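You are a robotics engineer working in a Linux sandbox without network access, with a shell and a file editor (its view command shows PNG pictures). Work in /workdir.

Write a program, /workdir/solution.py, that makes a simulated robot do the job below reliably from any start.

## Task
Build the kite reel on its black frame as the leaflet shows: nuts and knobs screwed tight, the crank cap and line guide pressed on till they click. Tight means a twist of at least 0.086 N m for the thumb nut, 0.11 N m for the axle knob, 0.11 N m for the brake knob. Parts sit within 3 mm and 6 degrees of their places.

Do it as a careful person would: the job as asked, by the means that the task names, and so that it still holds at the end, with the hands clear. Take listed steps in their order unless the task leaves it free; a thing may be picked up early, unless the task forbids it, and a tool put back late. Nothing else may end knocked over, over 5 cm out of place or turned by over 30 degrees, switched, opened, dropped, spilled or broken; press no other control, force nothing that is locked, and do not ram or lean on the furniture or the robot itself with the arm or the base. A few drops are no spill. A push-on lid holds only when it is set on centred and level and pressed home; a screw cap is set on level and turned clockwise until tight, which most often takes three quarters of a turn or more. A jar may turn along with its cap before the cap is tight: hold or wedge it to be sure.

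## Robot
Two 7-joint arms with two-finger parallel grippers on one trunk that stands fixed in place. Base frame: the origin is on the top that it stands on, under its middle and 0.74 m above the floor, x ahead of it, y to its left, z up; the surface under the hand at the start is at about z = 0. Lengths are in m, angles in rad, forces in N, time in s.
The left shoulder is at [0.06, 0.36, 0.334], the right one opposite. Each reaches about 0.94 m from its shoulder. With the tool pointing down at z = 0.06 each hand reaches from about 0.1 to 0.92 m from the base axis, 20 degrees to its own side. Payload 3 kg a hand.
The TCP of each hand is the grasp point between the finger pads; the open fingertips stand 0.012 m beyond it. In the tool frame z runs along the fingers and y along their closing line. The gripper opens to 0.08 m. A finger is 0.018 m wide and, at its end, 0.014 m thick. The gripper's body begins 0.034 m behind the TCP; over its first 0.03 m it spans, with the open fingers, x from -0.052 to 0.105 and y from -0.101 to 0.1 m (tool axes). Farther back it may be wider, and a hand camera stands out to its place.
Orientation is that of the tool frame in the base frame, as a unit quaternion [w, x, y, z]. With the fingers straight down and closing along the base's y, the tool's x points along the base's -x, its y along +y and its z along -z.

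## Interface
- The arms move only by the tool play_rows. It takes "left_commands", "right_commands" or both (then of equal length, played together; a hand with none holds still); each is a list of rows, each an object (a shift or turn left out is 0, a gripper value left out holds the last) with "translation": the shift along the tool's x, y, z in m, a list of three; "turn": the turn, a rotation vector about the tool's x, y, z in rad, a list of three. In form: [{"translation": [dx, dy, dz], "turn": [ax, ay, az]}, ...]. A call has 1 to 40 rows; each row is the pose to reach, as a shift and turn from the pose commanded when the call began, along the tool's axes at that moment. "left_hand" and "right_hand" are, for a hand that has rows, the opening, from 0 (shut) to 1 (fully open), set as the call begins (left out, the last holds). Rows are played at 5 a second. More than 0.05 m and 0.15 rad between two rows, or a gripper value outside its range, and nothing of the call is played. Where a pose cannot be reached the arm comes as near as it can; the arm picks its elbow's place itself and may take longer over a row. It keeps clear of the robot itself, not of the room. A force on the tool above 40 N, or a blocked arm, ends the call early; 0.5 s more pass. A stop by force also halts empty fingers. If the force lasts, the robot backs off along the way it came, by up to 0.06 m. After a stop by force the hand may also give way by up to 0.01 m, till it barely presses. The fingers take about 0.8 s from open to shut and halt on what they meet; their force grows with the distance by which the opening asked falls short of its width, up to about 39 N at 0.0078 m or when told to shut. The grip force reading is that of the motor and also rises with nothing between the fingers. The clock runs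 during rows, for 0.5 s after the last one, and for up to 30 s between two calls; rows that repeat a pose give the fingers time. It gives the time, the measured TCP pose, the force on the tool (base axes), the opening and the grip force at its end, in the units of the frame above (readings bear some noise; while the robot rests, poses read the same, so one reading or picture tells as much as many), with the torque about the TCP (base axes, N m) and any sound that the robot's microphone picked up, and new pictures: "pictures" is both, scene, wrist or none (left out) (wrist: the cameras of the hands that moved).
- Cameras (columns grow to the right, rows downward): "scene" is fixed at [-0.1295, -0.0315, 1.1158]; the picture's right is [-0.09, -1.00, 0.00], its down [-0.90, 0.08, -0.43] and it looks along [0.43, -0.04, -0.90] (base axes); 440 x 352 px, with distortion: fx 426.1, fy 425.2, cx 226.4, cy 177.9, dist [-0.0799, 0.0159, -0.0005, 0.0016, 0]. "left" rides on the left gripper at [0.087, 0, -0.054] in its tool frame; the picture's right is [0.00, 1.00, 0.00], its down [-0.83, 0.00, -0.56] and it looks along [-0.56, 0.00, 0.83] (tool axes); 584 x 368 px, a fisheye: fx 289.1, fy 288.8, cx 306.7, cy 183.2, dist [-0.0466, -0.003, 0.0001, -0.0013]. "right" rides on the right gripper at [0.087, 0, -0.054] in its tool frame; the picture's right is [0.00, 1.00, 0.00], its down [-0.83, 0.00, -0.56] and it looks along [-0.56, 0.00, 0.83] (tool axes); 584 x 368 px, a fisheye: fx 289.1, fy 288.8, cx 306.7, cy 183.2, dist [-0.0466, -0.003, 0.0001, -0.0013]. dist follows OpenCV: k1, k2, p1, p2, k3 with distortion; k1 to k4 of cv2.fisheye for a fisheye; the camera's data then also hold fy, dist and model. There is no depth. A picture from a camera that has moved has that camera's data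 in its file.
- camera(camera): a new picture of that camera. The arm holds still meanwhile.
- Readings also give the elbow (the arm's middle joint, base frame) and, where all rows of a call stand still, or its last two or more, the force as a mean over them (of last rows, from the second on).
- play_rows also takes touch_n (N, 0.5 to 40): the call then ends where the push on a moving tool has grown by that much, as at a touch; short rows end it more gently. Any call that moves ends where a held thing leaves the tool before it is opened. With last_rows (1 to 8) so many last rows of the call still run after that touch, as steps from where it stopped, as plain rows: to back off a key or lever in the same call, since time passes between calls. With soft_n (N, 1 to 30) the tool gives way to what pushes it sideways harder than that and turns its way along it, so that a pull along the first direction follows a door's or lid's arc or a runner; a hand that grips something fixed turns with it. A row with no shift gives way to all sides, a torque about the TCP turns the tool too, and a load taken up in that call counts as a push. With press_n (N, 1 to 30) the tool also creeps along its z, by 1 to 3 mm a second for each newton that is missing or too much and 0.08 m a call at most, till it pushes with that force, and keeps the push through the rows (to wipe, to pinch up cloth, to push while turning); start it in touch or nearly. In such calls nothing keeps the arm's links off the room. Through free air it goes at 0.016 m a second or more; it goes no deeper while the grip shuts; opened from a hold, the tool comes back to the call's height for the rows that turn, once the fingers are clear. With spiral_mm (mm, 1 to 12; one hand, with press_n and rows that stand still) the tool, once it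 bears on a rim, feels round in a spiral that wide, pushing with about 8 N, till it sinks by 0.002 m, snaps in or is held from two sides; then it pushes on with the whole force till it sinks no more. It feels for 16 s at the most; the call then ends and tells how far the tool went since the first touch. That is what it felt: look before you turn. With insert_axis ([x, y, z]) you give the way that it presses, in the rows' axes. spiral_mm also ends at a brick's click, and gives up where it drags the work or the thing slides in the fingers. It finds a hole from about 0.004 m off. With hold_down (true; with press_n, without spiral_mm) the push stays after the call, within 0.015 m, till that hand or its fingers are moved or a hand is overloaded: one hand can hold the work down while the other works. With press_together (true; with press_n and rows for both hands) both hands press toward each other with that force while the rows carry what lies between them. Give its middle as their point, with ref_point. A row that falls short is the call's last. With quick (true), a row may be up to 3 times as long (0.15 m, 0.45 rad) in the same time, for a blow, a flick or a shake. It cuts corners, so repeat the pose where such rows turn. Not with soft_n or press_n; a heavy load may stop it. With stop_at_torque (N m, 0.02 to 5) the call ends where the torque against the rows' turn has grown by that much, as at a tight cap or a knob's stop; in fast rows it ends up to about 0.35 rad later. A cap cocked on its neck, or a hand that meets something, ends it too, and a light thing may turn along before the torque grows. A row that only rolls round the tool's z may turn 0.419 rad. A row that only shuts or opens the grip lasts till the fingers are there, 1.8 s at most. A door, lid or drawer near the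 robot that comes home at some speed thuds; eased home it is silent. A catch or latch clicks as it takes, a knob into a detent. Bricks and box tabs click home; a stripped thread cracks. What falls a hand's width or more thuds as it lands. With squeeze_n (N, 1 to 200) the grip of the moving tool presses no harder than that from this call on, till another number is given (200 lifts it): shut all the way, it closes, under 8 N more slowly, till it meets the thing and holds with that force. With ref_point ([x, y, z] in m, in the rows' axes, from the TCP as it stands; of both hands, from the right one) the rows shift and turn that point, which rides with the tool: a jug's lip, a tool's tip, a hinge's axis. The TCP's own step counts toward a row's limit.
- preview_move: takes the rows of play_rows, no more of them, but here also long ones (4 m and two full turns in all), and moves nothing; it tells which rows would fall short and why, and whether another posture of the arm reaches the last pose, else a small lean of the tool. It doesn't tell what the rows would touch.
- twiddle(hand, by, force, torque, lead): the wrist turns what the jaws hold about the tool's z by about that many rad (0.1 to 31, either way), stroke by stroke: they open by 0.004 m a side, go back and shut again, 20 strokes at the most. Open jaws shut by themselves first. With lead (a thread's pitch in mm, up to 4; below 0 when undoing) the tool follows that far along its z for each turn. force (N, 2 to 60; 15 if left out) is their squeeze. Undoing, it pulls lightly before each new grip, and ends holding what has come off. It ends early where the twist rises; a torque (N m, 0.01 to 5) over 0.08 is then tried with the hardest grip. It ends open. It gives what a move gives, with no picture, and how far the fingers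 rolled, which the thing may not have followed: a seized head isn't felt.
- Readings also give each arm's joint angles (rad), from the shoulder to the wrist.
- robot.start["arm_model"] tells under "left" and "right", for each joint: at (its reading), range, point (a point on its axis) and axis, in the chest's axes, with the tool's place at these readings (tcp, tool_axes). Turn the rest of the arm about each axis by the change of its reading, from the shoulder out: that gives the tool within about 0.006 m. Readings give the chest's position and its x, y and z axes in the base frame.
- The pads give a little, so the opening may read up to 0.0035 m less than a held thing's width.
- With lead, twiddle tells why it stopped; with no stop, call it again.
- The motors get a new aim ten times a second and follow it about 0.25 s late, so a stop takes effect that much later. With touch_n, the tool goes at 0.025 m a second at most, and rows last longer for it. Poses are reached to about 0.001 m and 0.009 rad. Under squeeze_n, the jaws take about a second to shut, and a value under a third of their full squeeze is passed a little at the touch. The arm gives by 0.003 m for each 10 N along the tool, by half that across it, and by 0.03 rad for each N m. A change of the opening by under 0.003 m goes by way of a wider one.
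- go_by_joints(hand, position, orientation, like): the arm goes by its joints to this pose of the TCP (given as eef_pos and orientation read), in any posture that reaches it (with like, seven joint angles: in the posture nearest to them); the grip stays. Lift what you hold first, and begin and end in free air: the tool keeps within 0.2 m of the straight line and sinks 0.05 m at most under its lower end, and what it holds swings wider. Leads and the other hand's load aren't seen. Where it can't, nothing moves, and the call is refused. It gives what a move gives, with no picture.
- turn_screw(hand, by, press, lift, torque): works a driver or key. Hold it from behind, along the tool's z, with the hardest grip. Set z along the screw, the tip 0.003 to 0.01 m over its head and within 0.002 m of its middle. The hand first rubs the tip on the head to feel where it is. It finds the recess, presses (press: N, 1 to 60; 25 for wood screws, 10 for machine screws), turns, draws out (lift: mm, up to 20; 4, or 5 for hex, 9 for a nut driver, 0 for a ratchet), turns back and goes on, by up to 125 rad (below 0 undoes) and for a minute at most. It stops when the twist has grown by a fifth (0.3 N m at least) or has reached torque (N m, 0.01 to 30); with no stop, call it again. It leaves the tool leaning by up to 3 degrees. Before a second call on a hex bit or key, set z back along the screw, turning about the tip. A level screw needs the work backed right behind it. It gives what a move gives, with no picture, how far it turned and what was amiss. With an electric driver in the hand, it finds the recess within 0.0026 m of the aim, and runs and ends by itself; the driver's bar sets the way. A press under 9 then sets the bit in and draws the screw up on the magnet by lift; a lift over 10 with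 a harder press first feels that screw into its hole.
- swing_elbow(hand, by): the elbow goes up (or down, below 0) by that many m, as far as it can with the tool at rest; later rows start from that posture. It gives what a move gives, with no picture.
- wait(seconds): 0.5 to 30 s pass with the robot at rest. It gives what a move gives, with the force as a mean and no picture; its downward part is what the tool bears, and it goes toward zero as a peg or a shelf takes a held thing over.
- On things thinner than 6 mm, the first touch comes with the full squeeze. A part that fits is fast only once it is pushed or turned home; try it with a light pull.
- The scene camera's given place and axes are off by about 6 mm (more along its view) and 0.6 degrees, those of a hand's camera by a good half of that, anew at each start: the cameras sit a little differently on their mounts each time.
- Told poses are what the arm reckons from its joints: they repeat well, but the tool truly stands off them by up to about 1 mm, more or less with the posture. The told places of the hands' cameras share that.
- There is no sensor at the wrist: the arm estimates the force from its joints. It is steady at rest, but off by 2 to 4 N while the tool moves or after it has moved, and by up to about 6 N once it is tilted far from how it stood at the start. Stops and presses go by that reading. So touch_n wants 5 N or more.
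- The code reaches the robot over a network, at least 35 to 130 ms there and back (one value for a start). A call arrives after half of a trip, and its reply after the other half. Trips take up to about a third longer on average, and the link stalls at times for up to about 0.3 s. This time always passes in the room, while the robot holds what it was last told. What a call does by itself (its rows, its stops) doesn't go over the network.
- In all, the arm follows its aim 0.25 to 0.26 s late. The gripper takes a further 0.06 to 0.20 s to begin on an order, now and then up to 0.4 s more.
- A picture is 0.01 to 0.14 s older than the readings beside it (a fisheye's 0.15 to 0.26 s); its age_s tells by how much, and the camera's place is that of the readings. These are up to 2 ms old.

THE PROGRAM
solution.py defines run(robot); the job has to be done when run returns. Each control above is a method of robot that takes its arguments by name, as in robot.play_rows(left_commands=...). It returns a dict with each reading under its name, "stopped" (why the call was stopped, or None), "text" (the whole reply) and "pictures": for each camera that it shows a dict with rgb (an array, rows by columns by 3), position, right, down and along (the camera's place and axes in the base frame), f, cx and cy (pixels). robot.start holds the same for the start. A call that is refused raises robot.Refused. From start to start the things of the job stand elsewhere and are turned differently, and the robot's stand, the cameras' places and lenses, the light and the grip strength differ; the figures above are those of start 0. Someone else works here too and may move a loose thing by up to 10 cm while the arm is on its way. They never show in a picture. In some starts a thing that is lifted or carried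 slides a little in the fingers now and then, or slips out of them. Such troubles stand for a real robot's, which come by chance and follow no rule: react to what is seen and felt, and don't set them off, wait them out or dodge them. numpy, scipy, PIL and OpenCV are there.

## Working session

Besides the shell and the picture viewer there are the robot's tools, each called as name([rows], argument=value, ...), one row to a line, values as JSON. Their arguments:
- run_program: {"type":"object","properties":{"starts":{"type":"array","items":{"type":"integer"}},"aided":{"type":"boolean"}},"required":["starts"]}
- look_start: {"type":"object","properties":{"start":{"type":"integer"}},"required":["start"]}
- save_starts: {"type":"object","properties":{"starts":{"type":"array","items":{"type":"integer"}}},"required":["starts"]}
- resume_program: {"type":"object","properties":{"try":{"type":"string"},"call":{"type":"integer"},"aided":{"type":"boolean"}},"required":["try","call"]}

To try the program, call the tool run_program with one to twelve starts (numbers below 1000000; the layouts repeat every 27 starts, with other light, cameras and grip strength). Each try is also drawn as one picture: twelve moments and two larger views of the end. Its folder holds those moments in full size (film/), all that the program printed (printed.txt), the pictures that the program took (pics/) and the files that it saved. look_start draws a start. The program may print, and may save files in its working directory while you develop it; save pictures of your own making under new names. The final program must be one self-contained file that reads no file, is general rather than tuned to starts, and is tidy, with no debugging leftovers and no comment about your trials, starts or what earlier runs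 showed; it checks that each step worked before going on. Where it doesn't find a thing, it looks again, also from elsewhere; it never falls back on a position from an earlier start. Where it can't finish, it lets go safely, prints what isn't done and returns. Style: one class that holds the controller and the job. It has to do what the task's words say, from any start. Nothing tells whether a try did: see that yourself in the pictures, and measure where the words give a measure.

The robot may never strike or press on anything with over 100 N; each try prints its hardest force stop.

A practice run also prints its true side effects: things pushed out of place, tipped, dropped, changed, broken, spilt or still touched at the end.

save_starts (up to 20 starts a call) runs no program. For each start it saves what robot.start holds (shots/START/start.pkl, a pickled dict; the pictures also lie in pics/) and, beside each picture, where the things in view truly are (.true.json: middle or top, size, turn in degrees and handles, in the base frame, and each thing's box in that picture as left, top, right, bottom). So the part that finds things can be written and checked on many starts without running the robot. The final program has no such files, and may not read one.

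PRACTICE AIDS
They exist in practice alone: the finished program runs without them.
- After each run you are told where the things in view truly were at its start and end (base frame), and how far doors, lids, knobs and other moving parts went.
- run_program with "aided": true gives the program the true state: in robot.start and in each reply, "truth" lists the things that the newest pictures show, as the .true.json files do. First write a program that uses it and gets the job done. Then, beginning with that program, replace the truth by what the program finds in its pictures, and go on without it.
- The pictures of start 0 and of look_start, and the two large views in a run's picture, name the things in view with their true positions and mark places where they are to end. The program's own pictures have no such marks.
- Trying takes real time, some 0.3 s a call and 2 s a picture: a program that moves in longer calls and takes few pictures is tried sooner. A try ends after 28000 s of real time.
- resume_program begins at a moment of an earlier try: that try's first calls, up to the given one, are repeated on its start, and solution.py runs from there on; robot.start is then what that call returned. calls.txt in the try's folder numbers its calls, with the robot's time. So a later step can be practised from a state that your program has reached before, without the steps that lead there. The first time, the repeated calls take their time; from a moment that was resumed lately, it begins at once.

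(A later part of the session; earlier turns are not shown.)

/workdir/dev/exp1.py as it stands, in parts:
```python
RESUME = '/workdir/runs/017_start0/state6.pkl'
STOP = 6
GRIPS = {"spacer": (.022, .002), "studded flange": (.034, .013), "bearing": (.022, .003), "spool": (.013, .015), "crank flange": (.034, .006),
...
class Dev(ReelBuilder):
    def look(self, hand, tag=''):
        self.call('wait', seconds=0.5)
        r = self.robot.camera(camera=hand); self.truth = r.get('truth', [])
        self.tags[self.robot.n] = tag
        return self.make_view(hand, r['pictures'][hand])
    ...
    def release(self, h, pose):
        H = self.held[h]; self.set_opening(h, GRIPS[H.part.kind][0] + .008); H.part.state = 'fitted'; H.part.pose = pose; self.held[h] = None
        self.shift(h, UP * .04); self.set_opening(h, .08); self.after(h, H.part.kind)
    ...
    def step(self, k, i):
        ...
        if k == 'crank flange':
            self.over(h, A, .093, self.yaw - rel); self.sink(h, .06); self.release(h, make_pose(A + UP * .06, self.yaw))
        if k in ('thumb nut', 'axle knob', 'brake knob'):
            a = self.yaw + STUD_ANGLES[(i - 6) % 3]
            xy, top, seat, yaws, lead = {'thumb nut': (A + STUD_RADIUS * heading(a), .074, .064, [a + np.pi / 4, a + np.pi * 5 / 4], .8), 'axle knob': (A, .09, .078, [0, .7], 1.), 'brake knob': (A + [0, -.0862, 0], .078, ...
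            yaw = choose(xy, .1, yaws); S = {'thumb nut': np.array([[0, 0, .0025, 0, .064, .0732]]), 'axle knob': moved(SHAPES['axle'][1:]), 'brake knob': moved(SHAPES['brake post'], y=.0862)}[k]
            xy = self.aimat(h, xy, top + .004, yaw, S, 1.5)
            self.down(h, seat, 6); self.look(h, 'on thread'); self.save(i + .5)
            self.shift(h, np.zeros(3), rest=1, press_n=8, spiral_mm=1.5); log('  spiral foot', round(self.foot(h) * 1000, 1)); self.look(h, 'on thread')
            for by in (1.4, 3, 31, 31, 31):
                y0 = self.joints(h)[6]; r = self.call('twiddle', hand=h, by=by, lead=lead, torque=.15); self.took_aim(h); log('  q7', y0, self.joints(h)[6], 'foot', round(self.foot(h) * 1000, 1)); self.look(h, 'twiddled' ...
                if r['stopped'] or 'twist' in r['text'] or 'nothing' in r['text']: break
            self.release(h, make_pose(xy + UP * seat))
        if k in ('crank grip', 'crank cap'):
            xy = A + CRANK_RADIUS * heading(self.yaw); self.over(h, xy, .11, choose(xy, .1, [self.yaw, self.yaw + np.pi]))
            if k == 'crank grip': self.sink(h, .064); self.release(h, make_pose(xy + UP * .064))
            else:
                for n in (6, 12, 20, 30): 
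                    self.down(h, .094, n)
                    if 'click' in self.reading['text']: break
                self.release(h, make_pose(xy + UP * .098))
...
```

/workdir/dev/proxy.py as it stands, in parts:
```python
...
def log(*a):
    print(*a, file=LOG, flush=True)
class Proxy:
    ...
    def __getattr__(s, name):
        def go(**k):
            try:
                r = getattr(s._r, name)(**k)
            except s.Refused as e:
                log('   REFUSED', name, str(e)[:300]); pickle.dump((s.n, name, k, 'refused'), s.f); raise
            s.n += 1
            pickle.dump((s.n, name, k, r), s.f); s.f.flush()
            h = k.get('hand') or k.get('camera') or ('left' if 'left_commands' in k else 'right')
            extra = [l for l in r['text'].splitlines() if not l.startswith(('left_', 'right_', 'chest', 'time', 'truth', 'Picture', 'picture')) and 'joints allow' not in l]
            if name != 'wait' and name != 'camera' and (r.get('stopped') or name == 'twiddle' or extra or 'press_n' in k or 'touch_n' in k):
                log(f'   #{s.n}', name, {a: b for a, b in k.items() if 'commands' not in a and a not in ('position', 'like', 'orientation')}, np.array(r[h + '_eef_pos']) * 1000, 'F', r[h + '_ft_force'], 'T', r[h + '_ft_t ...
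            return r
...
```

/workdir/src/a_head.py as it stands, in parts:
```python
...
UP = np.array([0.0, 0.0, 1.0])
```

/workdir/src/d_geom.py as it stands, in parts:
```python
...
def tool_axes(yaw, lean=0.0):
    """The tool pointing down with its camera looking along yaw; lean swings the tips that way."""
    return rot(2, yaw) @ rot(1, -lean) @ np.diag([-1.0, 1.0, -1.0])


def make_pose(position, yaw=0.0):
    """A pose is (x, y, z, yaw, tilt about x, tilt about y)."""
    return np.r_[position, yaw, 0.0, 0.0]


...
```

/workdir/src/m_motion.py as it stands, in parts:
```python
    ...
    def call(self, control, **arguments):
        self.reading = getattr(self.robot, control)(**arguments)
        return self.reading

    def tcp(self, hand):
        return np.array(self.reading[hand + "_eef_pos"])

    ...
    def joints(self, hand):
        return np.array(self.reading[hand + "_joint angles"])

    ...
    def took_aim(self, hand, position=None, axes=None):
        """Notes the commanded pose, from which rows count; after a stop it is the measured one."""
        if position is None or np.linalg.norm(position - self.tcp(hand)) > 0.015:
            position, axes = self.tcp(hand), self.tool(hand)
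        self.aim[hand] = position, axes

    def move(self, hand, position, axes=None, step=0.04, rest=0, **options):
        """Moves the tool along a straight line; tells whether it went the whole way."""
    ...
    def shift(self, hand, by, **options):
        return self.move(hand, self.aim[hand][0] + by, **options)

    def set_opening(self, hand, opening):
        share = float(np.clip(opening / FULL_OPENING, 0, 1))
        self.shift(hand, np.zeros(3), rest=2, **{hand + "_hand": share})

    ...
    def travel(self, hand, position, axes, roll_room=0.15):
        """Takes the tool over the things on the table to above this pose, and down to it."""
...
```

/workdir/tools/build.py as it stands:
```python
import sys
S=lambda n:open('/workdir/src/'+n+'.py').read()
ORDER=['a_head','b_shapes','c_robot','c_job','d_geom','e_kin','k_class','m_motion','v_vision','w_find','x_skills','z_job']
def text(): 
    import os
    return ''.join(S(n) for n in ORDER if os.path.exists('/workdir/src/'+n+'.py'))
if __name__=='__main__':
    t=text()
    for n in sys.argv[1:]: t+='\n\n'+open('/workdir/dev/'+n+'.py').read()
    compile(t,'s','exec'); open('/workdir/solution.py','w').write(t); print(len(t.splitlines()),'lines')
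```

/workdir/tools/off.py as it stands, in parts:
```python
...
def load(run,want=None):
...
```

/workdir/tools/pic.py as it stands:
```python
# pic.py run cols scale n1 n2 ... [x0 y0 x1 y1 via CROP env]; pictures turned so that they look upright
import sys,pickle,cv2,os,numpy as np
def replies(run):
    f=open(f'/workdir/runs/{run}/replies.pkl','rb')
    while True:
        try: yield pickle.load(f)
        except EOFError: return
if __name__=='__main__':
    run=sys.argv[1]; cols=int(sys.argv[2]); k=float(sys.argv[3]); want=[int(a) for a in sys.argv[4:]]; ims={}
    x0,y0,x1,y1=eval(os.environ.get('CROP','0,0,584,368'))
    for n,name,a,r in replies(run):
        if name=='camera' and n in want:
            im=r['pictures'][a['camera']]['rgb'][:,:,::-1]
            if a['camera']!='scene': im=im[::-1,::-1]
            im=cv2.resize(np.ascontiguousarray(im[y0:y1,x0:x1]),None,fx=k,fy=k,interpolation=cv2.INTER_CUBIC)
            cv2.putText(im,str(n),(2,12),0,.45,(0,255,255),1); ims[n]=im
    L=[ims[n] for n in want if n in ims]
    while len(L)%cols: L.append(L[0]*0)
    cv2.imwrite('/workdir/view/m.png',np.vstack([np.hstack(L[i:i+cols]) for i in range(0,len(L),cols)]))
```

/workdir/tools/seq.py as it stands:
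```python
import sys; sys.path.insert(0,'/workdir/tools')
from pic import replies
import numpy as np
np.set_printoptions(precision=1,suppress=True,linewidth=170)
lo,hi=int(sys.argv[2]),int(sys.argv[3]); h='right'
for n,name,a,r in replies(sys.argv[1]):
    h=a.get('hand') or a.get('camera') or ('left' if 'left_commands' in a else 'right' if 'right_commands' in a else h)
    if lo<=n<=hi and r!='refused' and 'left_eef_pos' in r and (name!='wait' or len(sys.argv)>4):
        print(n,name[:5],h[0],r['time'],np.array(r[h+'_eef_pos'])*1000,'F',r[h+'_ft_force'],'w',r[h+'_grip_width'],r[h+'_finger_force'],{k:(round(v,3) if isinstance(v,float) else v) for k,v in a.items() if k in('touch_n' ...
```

resume_program(try="017_start0", call=385, aided=true)

```text
start 0: the program ran to its end; ended at 646 s after 98 calls; force stops 2, the hardest at 40 N; side effects: none; picture: runs/019_start0/film.png
truly, at the start (base frame, m): reel spacer middle [0.451, -0.102, 0.005], turned -179.0 degrees; studded flange middle [0.429, 0.158, 0.022], turned -86.0 degrees; line spool middle [0.254, 0.297, 0.013], turned -49.0 degrees; crank flange middle [0.42, -0.374, 0.023], turned 40.0 degrees; ball bearing middle [0.445, 0.366, 0.004], turned -153.0 degrees; ball bearing middle [0.497, -0.064, 0.004], turned 21.0 degrees; crank grip middle [0.244, -0.064, 0.017], turned -37.0 degrees; thumb nut middle [0.25, -0.182, 0.009], turned 112.0 degrees; thumb nut middle [0.408, -0.221, 0.009], turned -7.0 degrees; thumb nut middle [0.409, -0.514, 0.009], turned -22.0 degrees; axle knob middle [0.527, -0.573, 0.01], turned -166.0 degrees; brake knob middle [0.332, -0.597, 0.011], turned -93.0 degrees; crank cap middle [0.224, 0.156, 0.006], turned 74.0 degrees; line guide middle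 [0.228, -0.108, 0.02], turned 159.0 degrees; leaflet middle [0.646, -0.096, 0.133], turned -90.0 degrees; reel frame middle [0.335, -0.107, 0.048], turned -90.0 degrees
truly, at the end (base frame, m): studded flange middle [0.335, -0.06, 0.052], turned -61.0 degrees; crank flange middle [0.336, -0.059, 0.083], turned -61.0 degrees; ball bearing middle [0.53, -0.147, 0.004], turned 15.0 degrees; crank grip middle [0.244, -0.064, 0.017], turned -37.0 degrees; thumb nut middle [0.335, -0.1, 0.077], turned 126.0 degrees; thumb nut middle [0.408, -0.221, 0.009], turned -7.0 degrees; thumb nut middle [0.409, -0.514, 0.009], turned -22.0 degrees; axle knob middle [0.527, -0.573, 0.01], turned -166.0 degrees; brake knob middle [0.332, -0.597, 0.011], turned -93.0 degrees; crank cap middle [0.224, 0.156, 0.006], turned 74.0 degrees; line guide middle [0.228, -0.108, 0.02], turned 159.0 degrees; small hub middle [0.26, 0.86, 0.02], turned -80.0 degrees
```

```bash
cd /workdir; cut -c1-420 runs/019_start0/log.txt | tail -42
```

```text
   #438 play_rows {} [ 421.2 -320.3   45.9] F [0.7, -0.6, 0.3] T [0.06, 0.17, 0.14] w 0.0331 stops so far: 2, the hardest at 40 N
   #439 play_rows {} [ 421.3 -319.4   45.7] F [0.8, -0.8, 0.1] T [0.13, 0.13, 0.16] w 0.0331 stops so far: 2, the hardest at 40 N
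   #440 play_rows {} [ 420.4 -319.2   45.9] F [1.5, -0.8, -0.4] T [0.17, 0.28, 0.16] w 0.0331 stops so far: 2, the hardest at 40 N
   #441 play_rows {} [ 420.5 -319.2   46. ] F [1.5, -0.9, -0.3] T [0.17, 0.27, 0.14] w 0.0331 stops so far: 2, the hardest at 40 N
   #442 play_rows {'touch_n': 10} [ 421.2 -319.9   18. ] F [0.5, -1.9, 0.3] T [0.21, 0.1, 0.07] w 0.0331 stops so far: 2, the hardest at 40 N
  at grasp [-0.39  0.21 18.74] 0.58 tcp z 0.0182
   #445 play_rows {'right_hand': 0.0} [ 420.4 -319.9   18.1] F [1.5, -2.0, 0.1] T [0.29, 0.21, 0.06] w 0.0176 stops so far: 2, the hardest at 40 N
  width 0.0176 39.1 [1.5, -2.0, 0.1]
   #446 play_rows {} [ 420.7 -319.3   37.6] F [0.5, -0.5, -1.5] T [0.15, 0.17, -0.1] w 0.0176 stops so far: 2, the hardest at 40 N
   #447 play_rows {} [ 420.2 -320.1  170.2] F [0.5, -1.6, -1.0] T [0.18, 0.07, -0.03] w 0.0176 stops so far: 2, the hardest at 40 N
  in hand [-0.97 -0.64 18.46] [ 0.58 -0.88  0.18  0.    0.01  0.02] 0.8 F [0.4, -1.4, -0.7]
   #450 go_by_joints {'hand': 'right'} [302.7 -48.2 170.1] F [1.5, -0.9, -1.0] T [0.24, 0.07, 0.08] w 0.0176 stops so far: 2, the hardest at 40 N
   #451 play_rows {} [302.1 -48.6 135.6] F [0.5, -0.4, 0.7] T [0.18, 0.08, 0.22] w 0.0176 stops so far: 2, the hardest at 40 N
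  in hand [ 0.35  0.09 18.48] [-0.4  -1.46 -0.02  0.    0.01 -0.01] 0.84 F [0.8, -0.4, 0.6]
   #454 play_rows {} [313.6 -96.5 135.5] F [0.5, -0.4, 0.1] T [0.16, 0.14, 0.17] w 0.0176 stops so far: 2, the hardest at 40 N
   #455 play_rows {} [314.2 -97.1 110.5] F [1.0, -1.2, 0.6] T [0.15, 0.18, 0.09] w 0.0176 stops so far: 2, the hardest at 40 N
  in hand [ 0.85  0.21 18.47] [-0.   -0.52  0.01  0.   -0.   -0.01] 0.78 F [1.0, -1.2, 0.3]
  target [ 0.75 -0.36  0.  ] 0.8
  target [ 0.74 -0.49  0.  ] 0.83
  target [ 0.71 -0.42  0.12] 0.82
   #458 play_rows {} [314.9 -95.6  96.6] F [1.4, -2.0, 0.6] T [0.3, 0.14, 0.22] w 0.0176 stops so far: 2, the hardest at 40 N
   #459 play_rows {} [315.  -94.8  96.7] F [1.4, -2.4, 0.2] T [0.31, 0.05, 0.16] w 0.0176 stops so far: 2, the hardest at 40 N
   #460 play_rows {} [315.  -94.9  96.6] F [1.5, -2.5, 0.1] T [0.25, 0.14, 0.14] w 0.0176 stops so far: 2, the hardest at 40 N
   #461 play_rows {} [315.1 -95.3  96.5] F [1.3, -2.1, -0.5] T [0.24, 0.09, 0.09] w 0.0176 stops so far: 2, the hardest at 40 N
  settled [-0.   -0.07  0.03]
   #462 play_rows {'touch_n': 6} [314.9 -95.5  86.4] F [1.5, -2.0, -0.2] T [0.2, 0.23, 0.11] w 0.0176 stops so far: 2, the hardest at 40 N | stopped in row 5 (right hand): TOUCH
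  down to 0.064 foot 67.9
saved 6.5 464
   #465 play_rows {'press_n': 8, 'spiral_mm': 1.5} [316.5 -95.7  84.5] F [0.7, -2.3, 7.7] T [0.09, 0.17, 0.09] w 0.0176 the right tool went since the first touch: [0.0011, -0.0003, -0.001] | stops so far: 2, the hardest at 40 N
  spiral foot 66.0
   #468 twiddle {'hand': 'right', 'by': 1.4, 'lead': 0.8, 'torque': 0.15} [316.  -95.3  82. ] F [0.1, -0.7, -0.6] T [0.09, 0.0, 0.09] w 0.0292 stops so far: 2, the hardest at 40 N | fingers rolled: 1.396 | strokes: 2
  q7 -0.99 0.405 foot 63.5
   #471 twiddle {'hand': 'right', 'by': 3, 'lead': 0.8, 'torque': 0.15} [313.3 -97.5  82.7] F [1.9, -0.2, 0.0] T [0.14, 0.31, 0.1] w 0.0 stops so far: 2, the hardest at 40 N | fingers rolled: 0.541 | strokes: 1 | stopped: the grip shut on nothing
  q7 0.405 1.429 foot 64.2
   #474 play_rows {'right_hand': 0.33749999999999997} [313.2 -97.6  82.7] F [1.7, -0.5, 0.0] T [0.15, 0.3, 0.1] w 0.027 stops so far: 2, the hardest at 40 N
   #475 play_rows {} [312.7 -98.  123. ] F [2.0, -0.7, -1.7] T [0.04, 0.37, -0.04] w 0.027 stops so far: 2, the hardest at 40 N
   #476 play_rows {'right_hand': 1.0} [312.8 -97.9 122.9] F [1.7, -0.7, -1.4] T [0.02, 0.32, 0.0] w 0.0799 stops so far: 2, the hardest at 40 N
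   #479 play_rows {} [313.  -98.3 169.7] F [1.1, -1.2, -1.5] T [0.18, 0.17, 0.03] w 0.0799 stops so far: 2, the hardest at 40 N
  TRUTH thumb nut [0.335, -0.1, 0.077] [0.068, 0.085] 126.0 0
  TRUTH reel frame [0.335, -0.107, 0.048] [0.006, 0.09] -90.0 0
   #482 go_by_joints {'hand': 'right'} [ 489.7 -426.1  279.1] F [1.1, 0.0, -0.7] T [0.08, 0.29, 0.02] w 0.0799 stops so far: 2, the hardest at 40 N
   #483 go_by_joints {'hand': 'right'} [ 269.9 -774.   407.4] F [1.7, 0.3, -0.9] T [0.13, 0.22, 0.05] w 0.0799 stops so far: 2, the hardest at 40 N
```

```bash
cd /workdir; sed -i "s/'Picture', 'picture'))/'Picture', 'picture', 'stops so far'))/" dev/proxy.py; sed 's/stops so far: /S/; s/, the hardest at//' runs/019_start0/log.txt | cut -c1-260 | head -16; python3 - <<'E'
import pickle
t=pickle.load(open('runs/019_start0/tags.pkl','rb')); print({k:v for k,v in t.items() if k>=385})
E
python3 tools/seq.py 019_start0 385 400 | cut -c1-200
```

```text
== step 6 thumb nut call 385 t 500.4
   #386 go_by_joints {'hand': 'right'} [335.4 -61.3 170.4] F [0.0, -1.2, 0.9] T [0.16, -0.08, 0.22] w 0.0799 S1 40 N
   #387 play_rows {} [335.3 -61.1 159.1] F [0.2, -1.7, 1.4] T [0.26, -0.04, 0.18] w 0.0799 S1 40 N
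  reel yaw [179.67 178.66] [-0.17  0.52  0.5 ] 0.59
   #390 play_rows {'right_hand': 1.0} [335.3 -61.2 159.3] F [0.1, -1.5, 1.1] T [0.24, -0.01, 0.15] w 0.0799 S1 40 N
thumb nut right fit [0. 0. 0. 0. 0. 0.] 0.0
  grasp lean -0.2
   #391 play_rows {'right_hand': 0.41250000000000003} [335.3 -61.2 159.3] F [0.0, -1.6, 1.1] T [0.28, -0.04, 0.18] w 0.0331 S1 40 N
   #392 play_rows {} [335.  -61.6 170.4] F [0.2, -1.1, -1.0] T [0.22, 0.07, -0.04] w 0.0331 S1 40 N
   #393 go_by_joints {'hand': 'right'} [ 251.5 -179.5  170.4] F [1.0, -0.2, 0.2] T [0.17, 0.25, 0.03] w 0.0331 S1 40 N
   #394 play_rows {} [ 251.3 -179.6   46.5] F [0.3, -0.9, 0.8] T [0.12, 0.18, 0.2] w 0.0331 S1 40 N
   #397 play_rows {} [ 251.  -180.1   46.1] F [0.5, -0.9, 0.7] T [0.16, 0.26, 0.2] w 0.0331 S1 40 N
   #398 play_rows {} [ 252.1 -181.    46. ] F [0.4, -0.8, 0.3] T [0.12, 0.32, 0.15] w 0.0331 S1 40 N
   #399 play_rows {} [ 252.1 -181.    46. ] F [0.5, -1.0, 0.3] T [0.15, 0.29, 0.15] w 0.0331 S1 40 N
   #400 play_rows {} [ 251.9 -182.2   46. ] F [0.6, -0.5, 0.3] T [0.11, 0.33, 0.09] w 0.0331 S1 40 N
   #401 play_rows {} [ 251.2 -181.3   45. ] F [1.0, -0.7, 0.2] T [0.13, 0.28, 0.05] w 0.0331 S1 40 N
{385: 'after bearing', 389: 'reel', 396: 'thumb nut', 406: 'thumb nut', 411: 'held', 423: 'thumb nut', 428: 'thumb nut', 434: 'thumb nut', 444: 'thumb nut', 449: 'held', 453: 'held', 457: 'held', 464: 'on thread', 467: 'on thread', 470: 'twiddled', 473: 'twiddled', 478: 'after thumb nut', 481: 'after thumb nut'}
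386 go_by r 501.4 [335.4 -61.3 170.4] F [0.0, -1.2, 0.9] w 0.0799 0.1 {} 
387 play_ r 502.2 [335.3 -61.1 159.1] F [0.2, -1.7, 1.4] w 0.0799 0.0 {} 
390 play_ r 504.6 [335.3 -61.2 159.3] F [0.1, -1.5, 1.1] w 0.0799 0.1 {'right_hand': 1.0} 
391 play_ r 507.9 [335.3 -61.2 159.3] F [0.0, -1.6, 1.1] w 0.0331 0.1 {'right_hand': 0.413} 
392 play_ r 508.8 [335.  -61.6 170.4] F [0.2, -1.1, -1.0] w 0.0331 0.0 {} 
393 go_by r 511.2 [ 251.5 -179.5  170.4] F [1.0, -0.2, 0.2] w 0.0331 0.0 {} 
394 play_ r 512.7 [ 251.3 -179.6   46.5] F [0.3, -0.9, 0.8] w 0.0331 0.2 {} 
397 play_ r 514.8 [ 251.  -180.1   46.1] F [0.5, -0.9, 0.7] w 0.0331 0.0 {} 
398 play_ r 515.5 [ 252.1 -181.    46. ] F [0.4, -0.8, 0.3] w 0.0331 0.1 {} 
399 play_ r 516.4 [ 252.1 -181.    46. ] F [0.5, -1.0, 0.3] w 0.0331 0.0 {} 
400 play_ r 517.2 [ 251.9 -182.2   46. ] F [0.6, -0.5, 0.3] w 0.0331 0.0 {} 
```

View /workdir/runs/019_start0/film.png

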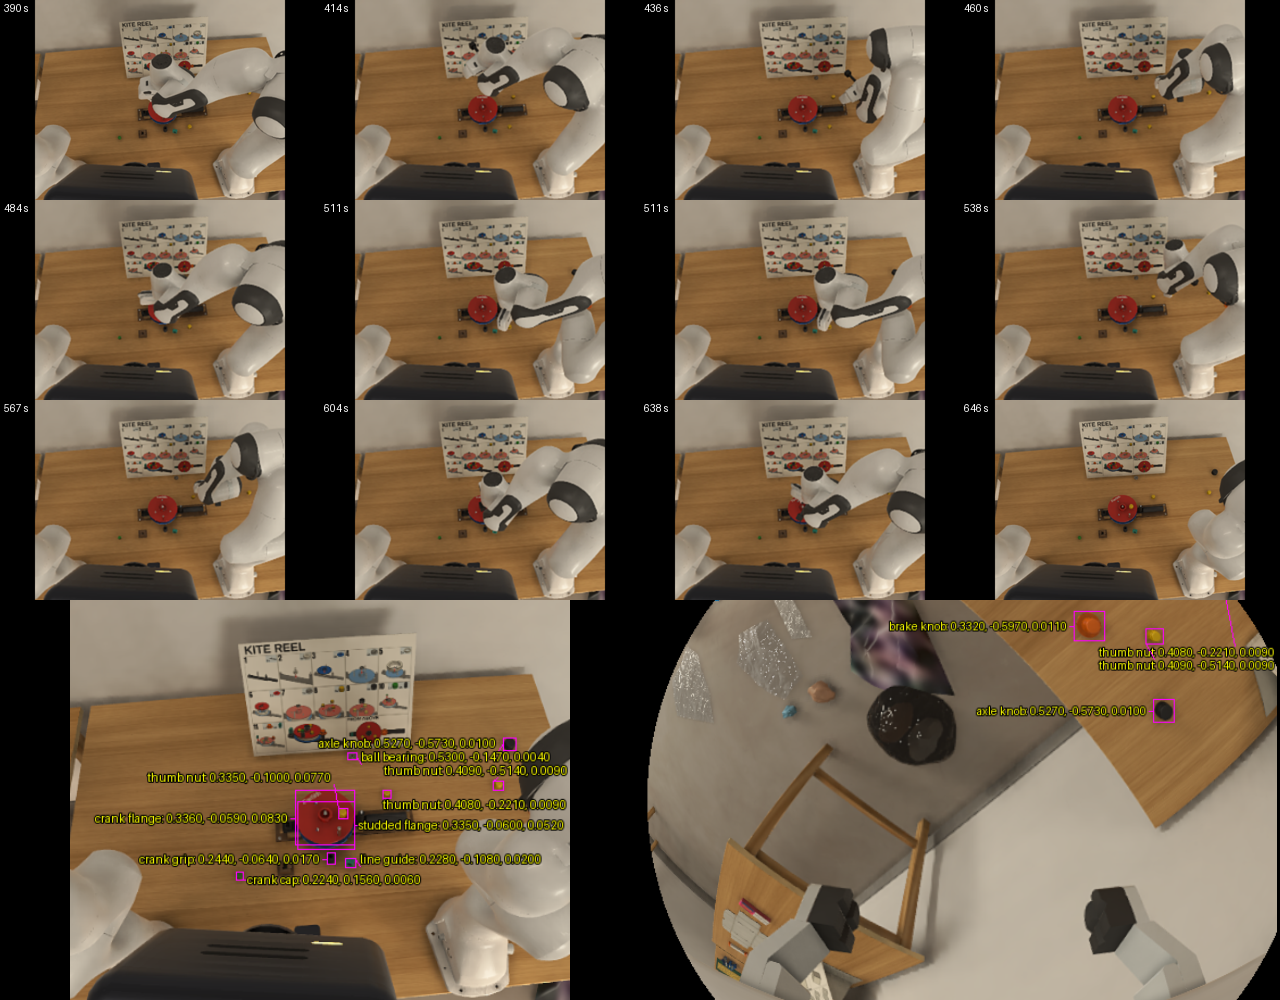

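```bash
cd /workdir; CROP=110,0,460,280 python3 tools/pic.py 019_start0 3 1.7 457 464 467 470 473 478
```

```text
(no output)
```

View /workdir/view/m.png

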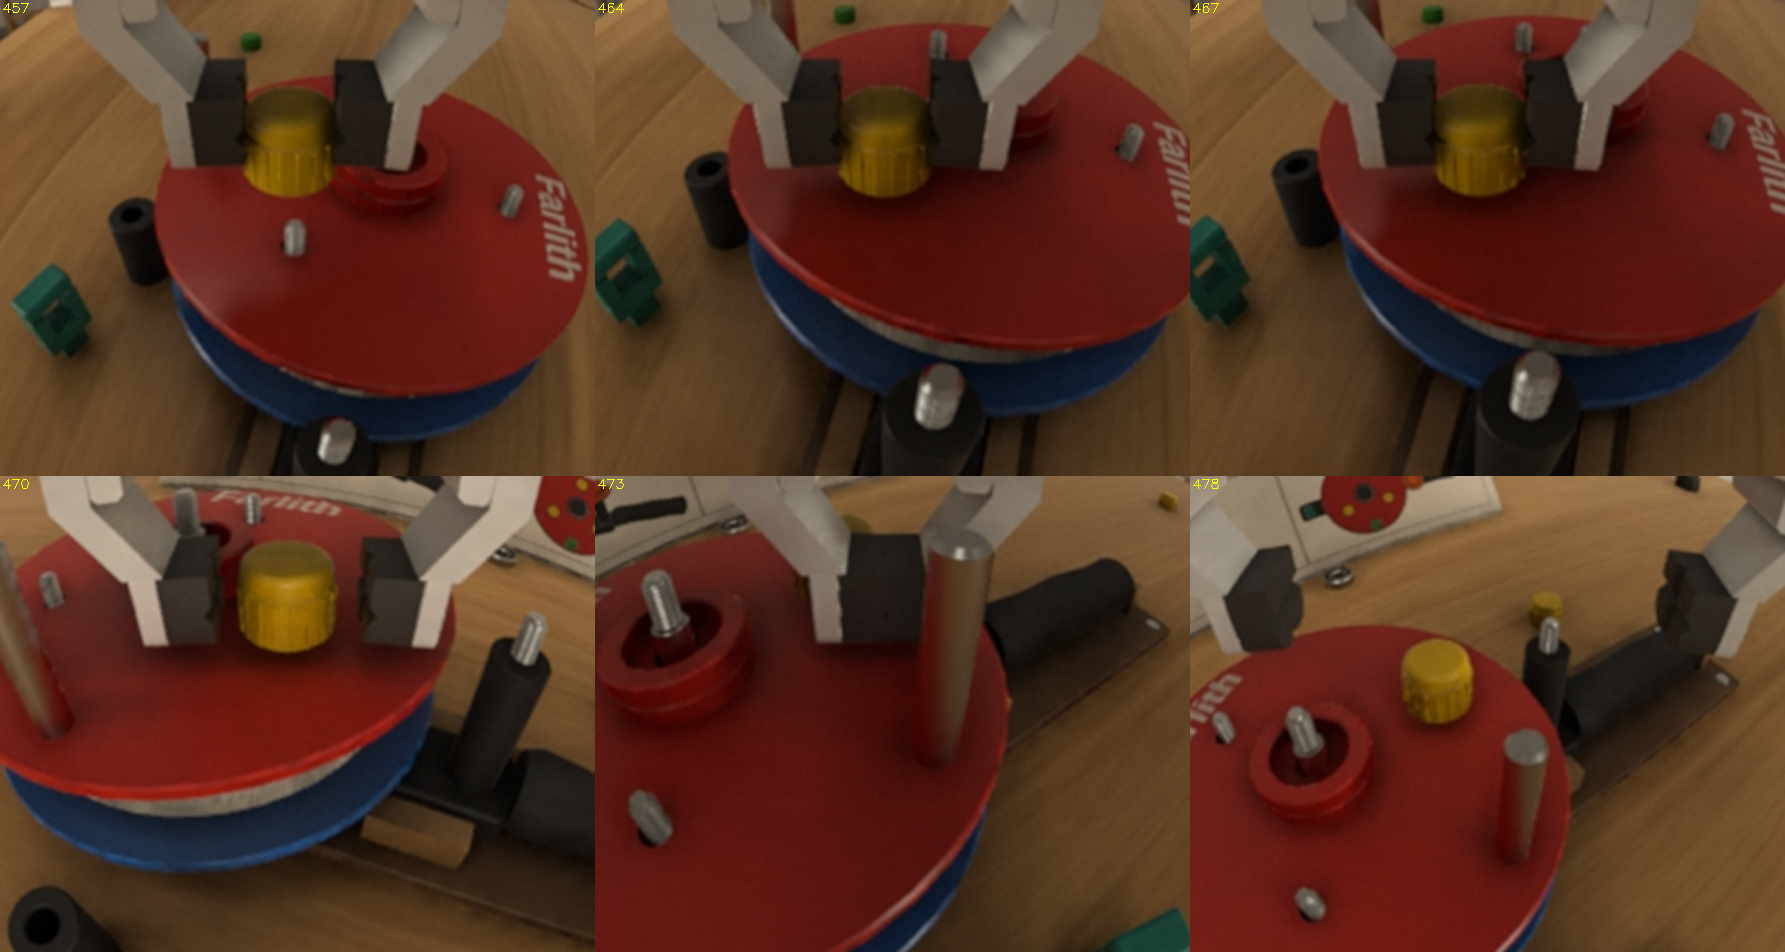

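```bash
cd /workdir; cat > dev/exp2.py <<'E'


def run(robot):
    b = Dev(Proxy(robot)); b.tags = {}
    first, n, d = pickle.load(open(RESUME, 'rb')); b.__dict__.update(d); b.robot.n = n
    h = 'right'; p = np.array([.409, -.514, .018]); R = tool_axes(0.)
    b.set_opening(h, .04)
    for by, kw in ((.5, {}), (1., {}), (1.5, {}), (2., {}), (3., {}), (4.5, {}), (8, {}), (3., dict(lead=.8, torque=.12)), (8., dict(lead=.8, torque=.12))):
        b.travel(h, p, R) if by == .5 else b.move(h, p, R)
        q = b.joints(h)[6]; t = b.reading['time']; z = b.tcp(h)[2]
        b.call('twiddle', hand=h, by=by, **kw); b.took_aim(h); log('by', by, 'q7', q, round(b.joints(h)[6] - q, 3), 'dt', round(b.reading['time'] - t, 1), 'dz', round((b.tcp(h)[2] - z) * 1000, 1))
        b.look(h); log([t['yaw'] for t in b.truth if t['name'] == 'thumb nut' and t['centre'][1] < -.4])
E
python3 tools/build.py proxy exp1 exp2
```

```text
836 lines
```

resume_program(try="017_start0", call=385, aided=true)

```text
start 0: the program ran to its end; ended at 682 s after 38 calls; force stops 0; side effects: none; picture: runs/020_start0/film.png
truly, at the start (base frame, m): reel spacer middle [0.451, -0.102, 0.005], turned -179.0 degrees; studded flange middle [0.429, 0.158, 0.022], turned -86.0 degrees; line spool middle [0.254, 0.297, 0.013], turned -49.0 degrees; crank flange middle [0.42, -0.374, 0.023], turned 40.0 degrees; ball bearing middle [0.445, 0.366, 0.004], turned -153.0 degrees; ball bearing middle [0.497, -0.064, 0.004], turned 21.0 degrees; crank grip middle [0.244, -0.064, 0.017], turned -37.0 degrees; thumb nut middle [0.25, -0.182, 0.009], turned 112.0 degrees; thumb nut middle [0.408, -0.221, 0.009], turned -7.0 degrees; thumb nut middle [0.409, -0.514, 0.009], turned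 -22.0 degrees; axle knob middle [0.527, -0.573, 0.01], turned -166.0 degrees; brake knob middle [0.332, -0.597, 0.011], turned -93.0 degrees; crank cap middle [0.224, 0.156, 0.006], turned 74.0 degrees; line guide middle [0.228, -0.108, 0.02], turned 159.0 degrees; leaflet middle [0.646, -0.096, 0.133], turned -90.0 degrees; reel frame middle [0.335, -0.107, 0.048], turned -90.0 degrees
truly, at the end (base frame, m): studded flange middle [0.335, -0.06, 0.052], turned -91.0 degrees; crank flange middle [0.335, -0.059, 0.083], turned -91.0 degrees; ball bearing middle [0.53, -0.147, 0.004], turned 15.0 degrees; crank grip middle [0.244, -0.064, 0.017], turned -37.0 degrees; thumb nut middle [0.25, -0.182, 0.009], turned 112.0 degrees; thumb nut middle [0.408, -0.221, 0.009], turned -7.0 degrees; thumb nut middle [0.408, -0.514, 0.009], turned -23.0 degrees; axle knob middle [0.527, -0.573, 0.01], turned -166.0 degrees; brake knob middle [0.332, -0.597, 0.011], turned -93.0 degrees; crank cap middle [0.224, 0.156, 0.006], turned 74.0 degrees; line guide middle [0.228, -0.108, 0.02], turned 159.0 degrees; reel frame middle [0.335, -0.107, 0.048], turned -90.0 degrees; small hub middle [0.26, 0.86, 0.02], turned -80.0 degrees
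```

```bash
cd /workdir; cut -c1-330 runs/020_start0/log.txt | sed 's/F \[.*w 0/w 0/'
```

```text
   #389 twiddle {'hand': 'right', 'by': 0.5} [ 408.9 -514.1   17.9] w 0.0292 fingers rolled: 0.506 | strokes: 1
by 0.5 q7 -0.501 0.344 dt 6.1 dz -0.1
[-50.0]
   #393 twiddle {'hand': 'right', 'by': 1.0} [ 409.4 -514.1   18.2] w 0.0292 fingers rolled: 0.995 | strokes: 1
by 1.0 q7 -0.497 0.705 dt 6.7 dz 0.2
[-107.0]
   #397 twiddle {'hand': 'right', 'by': 1.5} [ 408.4 -513.5   17.4] w 0.0292 fingers rolled: 1.501 | strokes: 2
by 1.5 q7 -0.48 1.065 dt 7.8 dz -0.1
[167.0]
   #401 twiddle {'hand': 'right', 'by': 2.0} [ 409.6 -513.7   18.4] w 0.0292 fingers rolled: 2.007 | strokes: 2
by 2.0 q7 -0.478 1.469 dt 8.1 dz 0.2
[52.0]
   #405 twiddle {'hand': 'right', 'by': 3.0} [ 409.  -513.6   18.2] w 0.0292 fingers rolled: 3.002 | strokes: 3
by 3.0 q7 -0.476 0.633 dt 17.0 dz 0.2
[-121.0]
   #409 twiddle {'hand': 'right', 'by': 4.5} [ 409.  -514.4   18. ] w 0.0295 fingers rolled: 4.503 | strokes: 3
by 4.5 q7 -0.487 0.96 dt 18.5 dz 0.0
[-19.0]
   #413 twiddle {'hand': 'right', 'by': 8} [ 408.2 -514.1   18. ] w 0.0292 fingers rolled: 7.994 | strokes: 4
by 8 q7 -0.48 1.234 dt 29.5 dz -0.1
[-114.0]
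   #417 twiddle {'hand': 'right', 'by': 3.0, 'lead': 0.8, 'torque': 0.12} [ 408.7 -514.1   18.3] w 0.0292 fingers rolled: 3.002 | strokes: 3
by 3.0 q7 -0.496 0.65 dt 16.7 dz 0.3
[76.0]
   #421 twiddle {'hand': 'right', 'by': 8.0, 'lead': 0.8, 'torque': 0.12} [ 408.5 -514.5   17.8] w 0.0292 fingers rolled: 7.994 | strokes: 4
by 8.0 q7 -0.48 1.224 dt 28.9 dz 0.0
[-23.0]
```

```bash
cd /workdir; python3 - <<'E'
s=open('dev/exp1.py').read()
a=s.index("            self.shift(h, np.zeros(3), rest=1, press_n=8, spiral_mm=1.5); log('  spiral foot'")
b=s.index("            self.release(h, make_pose(xy + UP * seat))")
s=s[:a]+'''            p = self.tcp(h) + UP * .0003; self.move(h, p, tool_axes(yaw)); t0 = time.time()
            for n in range(40):
                r = self.call('twiddle', hand=h, by=1.5, lead=lead, torque=.13); self.took_aim(h)
                if n % 4 == 0 or 'stopped' in r['text']:
                    self.look(h, 'twiddled'); log('  n', n, round(time.time() - t0), [(t['centre'], t['foot_top_z'], t['yaw']) for t in self.truth if t['name'] in (k, 'crank flange') and t['centre'][2] > .04])
                if 'stopped' in r['text']: break
                p[2] = max(p[2] - .0002, seat + .017)
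                self.move(h, p, tool_axes(yaw - .435))
'''+s[b:]
s=s.replace("STOP = 6","STOP = 7\nimport time")
open('dev/exp1.py','w').write(s)
E
python3 tools/build.py proxy exp1
```

```text
827 lines
```

resume_program(try="017_start0", call=385, aided=true)

```text
start 0: the program ran to its end; ended at 991 s after 219 calls; force stops 0; side effects: none; picture: runs/021_start0/film.png
truly, at the start (base frame, m): reel spacer middle [0.451, -0.102, 0.005], turned -179.0 degrees; studded flange middle [0.429, 0.158, 0.022], turned -86.0 degrees; line spool middle [0.254, 0.297, 0.013], turned -49.0 degrees; crank flange middle [0.42, -0.374, 0.023], turned 40.0 degrees; ball bearing middle [0.445, 0.366, 0.004], turned -153.0 degrees; ball bearing middle [0.497, -0.064, 0.004], turned 21.0 degrees; crank grip middle [0.244, -0.064, 0.017], turned -37.0 degrees; thumb nut middle [0.25, -0.182, 0.009], turned 112.0 degrees; thumb nut middle [0.408, -0.221, 0.009], turned -7.0 degrees; thumb nut middle [0.409, -0.514, 0.009], turned -22.0 degrees; axle knob middle [0.527, -0.573, 0.01], turned -166.0 degrees; brake knob middle [0.332, -0.597, 0.011], turned -93.0 degrees; crank cap middle [0.224, 0.156, 0.006], turned 74.0 degrees; line guide middle [0.228, -0.108, 0.02], turned 159.0 degrees; leaflet middle [0.646, -0.096, 0.133], turned -90.0 degrees; reel frame middle [0.335, -0.107, 0.048], turned -90.0 degrees
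truly, at the end (base frame, m): studded flange middle [0.336, -0.062, 0.069], turned -100.0 degrees; crank flange middle [0.337, -0.063, 0.101], turned -101.0 degrees; ball bearing middle [0.53, -0.147, 0.004], turned 15.0 degrees; crank grip middle [0.244, -0.064, 0.017], turned -37.0 degrees; thumb nut middle [0.311, -0.094, 0.089], turned -148.0 degrees; thumb nut middle [0.377, -0.07, 0.092], turned 154.0 degrees; thumb nut middle [0.409, -0.514, 0.009], turned -22.0 degrees; axle knob middle [0.527, -0.573, 0.01], turned -166.0 degrees; brake knob middle [0.332, -0.597, 0.011], turned -93.0 degrees; crank cap middle [0.224, 0.156, 0.006], turned 74.0 degrees; line guide middle [0.228, -0.108, 0.02], turned 159.0 degrees; small hub middle [0.26, 0.86, 0.02], turned -80.0 degrees
```

```bash
cd /workdir; cut -c1-400 runs/021_start0/log.txt | sed "s/F \[.*\] T/T/; s/{'hand.*}//" | grep -v 'strokes: 2$' | tail -50
```

```text
   #415 play_rows {'touch_n': 6} [ 421.  -317.5   17.2] T [0.22, 0.3, 0.21] w 0.0176 stopped in row 5 (right hand): TOUCH
  down to -0.003 foot 2.4
thumb nut right fit [ 0.35  0.15 -0.37  0.    0.    0.  ] 0.71
  grasp lean 0
   #442 play_rows {'touch_n': 10} [ 420.6 -319.5   18.2] T [0.24, 0.18, 0.11] w 0.0328 
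  at grasp [-0.31 -0.16 18.55] 0.57 tcp z 0.0183
  width 0.0176 38.9 [1.0, -1.6, 0.7]
  in hand [-0.48 -0.78 18.51] [ 0.07 -0.63  0.05  0.    0.   -0.02] 0.8 F [0.6, -1.8, -0.8]
  in hand [-0.26 -1.5  18.57] [ 0.75 -0.04 -0.06  0.    0.01  0.03] 0.27 F [0.8, -1.6, 0.5]
  in hand [ 0.66 -1.62 18.63] [ 0.33 -0.87 -0.06  0.    0.01  0.  ] 0.28 F [0.9, -1.7, 0.1]
  target [ 0.74 -0.53  0.  ] 0.77
  target [ 0.66 -0.55  0.  ] 0.8
  target [ 0.6  -0.53  0.22] 0.76
  settled [ 0.23  0.13 -0.63]
   #463 play_rows {'touch_n': 6} [313.6 -95.1  88. ] T [0.22, 0.12, 0.16] w 0.0176 stopped in row 5 (right hand): TOUCH
  down to 0.064 foot 69.4
saved 6.5 465
  n 0 15 [([0.334, -0.061, 0.083], [0.06, 0.106], -93.0), ([0.313, -0.095, 0.077], [0.069, 0.086], 123.0)]
  n 4 149 [([0.34, -0.059, 0.084], [0.056, 0.111], -103.0), ([0.312, -0.089, 0.078], [0.069, 0.088], 128.0)]
  n 8 299 [([0.339, -0.059, 0.083], [0.057, 0.11], -104.0), ([0.311, -0.089, 0.077], [0.068, 0.086], 139.0)]
  n 12 458 [([0.339, -0.059, 0.083], [0.056, 0.111], -104.0), ([0.312, -0.089, 0.077], [0.068, 0.086], 156.0)]
  n 16 601 [([0.339, -0.059, 0.083], [0.057, 0.11], -102.0), ([0.312, -0.09, 0.075], [0.067, 0.084], 171.0)]
  n 20 709 [([0.337, -0.058, 0.083], [0.058, 0.108], -96.0), ([0.314, -0.092, 0.074], [0.066, 0.083], -164.0)]
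   #527 twiddle  [312.4 -94.   85.3] T [0.14, 0.1, -0.02] w 0.0281 fingers rolled: 1.169 | strokes: 3 | stopped: the twist at the wrist rose to the torque asked for
  n 24 844 [([0.341, -0.058, 0.084], [0.054, 0.113], -103.0), ([0.313, -0.089, 0.075], [0.066, 0.085], -151.0)]
  TRUTH thumb nut [0.312, -0.094, 0.072] [0.064, 0.081] -142.0 0
  TRUTH reel frame [0.335, -0.107, 0.048] [0.006, 0.09] -90.0 0
== step 7 thumb nut call 537 t 887.6
  reel yaw [178.68 174.92] [-0.72 -0.3   0.35] 0.4
thumb nut right fit [ 0.58 -1.52 -0.36  0.    0.    0.  ] 0.65
  grasp lean 0
   #565 play_rows {'touch_n': 10} [ 408.6 -222.9   18.3] T [0.04, 0.18, 0.13] w 0.0331 
  at grasp [-0.15  0.55 18.74] 0.56 tcp z 0.0185
  width 0.0176 39.1 [0.5, 1.0, 0.0]
  in hand [-0.82 -0.44 18.78] [ 0.48 -1.17  0.16  0.    0.01  0.02] 0.8 F [0.7, -0.4, -1.8]
  in hand [ 0.35 -0.77 18.87] [-0.69 -1.   -0.09  0.    0.01 -0.02] 0.82 F [1.3, -0.3, -0.8]
  in hand [ 0.1  -0.31 18.82] [-0.11  0.51  0.05  0.   -0.01 -0.  ] 0.74 F [1.0, -1.0, 0.2]
  target [1.23 0.33 0.  ] 0.9
  target [1.44 0.41 0.  ] 0.96
  target [1.18 0.37 0.27] 0.91
  settled [ 0.08  0.02 -0.42]
   #582 play_rows {'touch_n': 6} [374.8 -64.6  87.2] T [0.27, 0.06, 0.14] w 0.0176 stopped in row 5 (right hand): TOUCH
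  down to 0.064 foot 68.4
saved 7.5 584
  n 0 14 [([0.334, -0.06, 0.083], [0.06, 0.106], -97.0), ([0.311, -0.094, 0.072], [0.064, 0.081], -143.0), ([0.374, -0.065, 0.077], [0.069, 0.086], -36.0)]
   #592 twiddle  [374.5 -66.8  88.2] T [0.15, 0.27, -0.02] w 0.0292 fingers rolled: 1.065 | strokes: 3 | stopped: the twist at the wrist rose to the torque asked for
  n 2 78 [([0.329, -0.061, 0.084], [0.054, 0.113], -97.0), ([0.306, -0.094, 0.071], [0.062, 0.08], -144.0), ([0.369, -0.066, 0.08], [0.071, 0.09], 157.0)]
  TRUTH thumb nut [0.311, -0.094, 0.089] [0.08, 0.098] -148.0 5
  TRUTH thumb nut [0.377, -0.07, 0.092] [0.082, 0.101] 154.0 5
  TRUTH reel frame [0.335, -0.108, 0.048] [0.006, 0.09] -90.0 0
```

```bash
cd /workdir; for r in 017_start0 018_start0 018_start4 018_start7 019_start0 020_start0 021_start0; do echo $r $(stat -c '%w %y' runs/$r/log.txt | cut -c12-19,48-56) $(stat -c '%y' runs/$r/film.png | cut -c12-19) $(tail -1 runs/$r/calls.txt | cut -c1-60); done; stat -c '%y' dev/exp2.py dev/collect.py; python3 - <<'E'
import pickle
t=pickle.load(open('runs/021_start0/tags.pkl','rb')); print({k:v for k,v in t.items() if k>=455})
E
```

```text
017_start0 18:16:3818:21:37. 00:00:00 469 619.0 s go_by_joints
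018_start0 18:23:0318:29:24. 00:00:00 498 638.2 s camera
018_start4 18:23:0318:28:03. 00:00:00 368 501.6 s camera
018_start7 18:23:0318:26:24. 00:00:00 203 263.4 s play_rows
019_start0 18:35:5318:39:23. 00:00:00 483 645.8 s go_by_joints
020_start0 18:41:1918:43:15. 00:00:00 423 681.8 s camera
021_start0 18:44:2619:02:13. 00:00:00 604 990.9 s go_by_joints
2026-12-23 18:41:08.097743550 +0000
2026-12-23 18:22:44.117205620 +0000
{457: 'held', 465: 'on thread', 469: 'twiddled', 479: 'twiddled', 489: 'twiddled', 499: 'twiddled', 509: 'twiddled', 519: 'twiddled', 529: 'twiddled', 534: 'after thumb nut', 537: 'after thumb nut', 541: 'reel', 547: 'thumb nut', 552: 'thumb nut', 558: 'thumb nut', 567: 'thumb nut', 572: 'held', 576: 'held', 580: 'held', 584: 'on thread', 588: 'twiddled', 594: 'twiddled', 599: 'after thumb nut', 602: 'after thumb nut'}
```

```bash
cd /workdir; CROP=110,0,460,280 python3 tools/pic.py 021_start0 4 1.35 465 469 479 509 529 584 594 599
```

```text
(no output)
```

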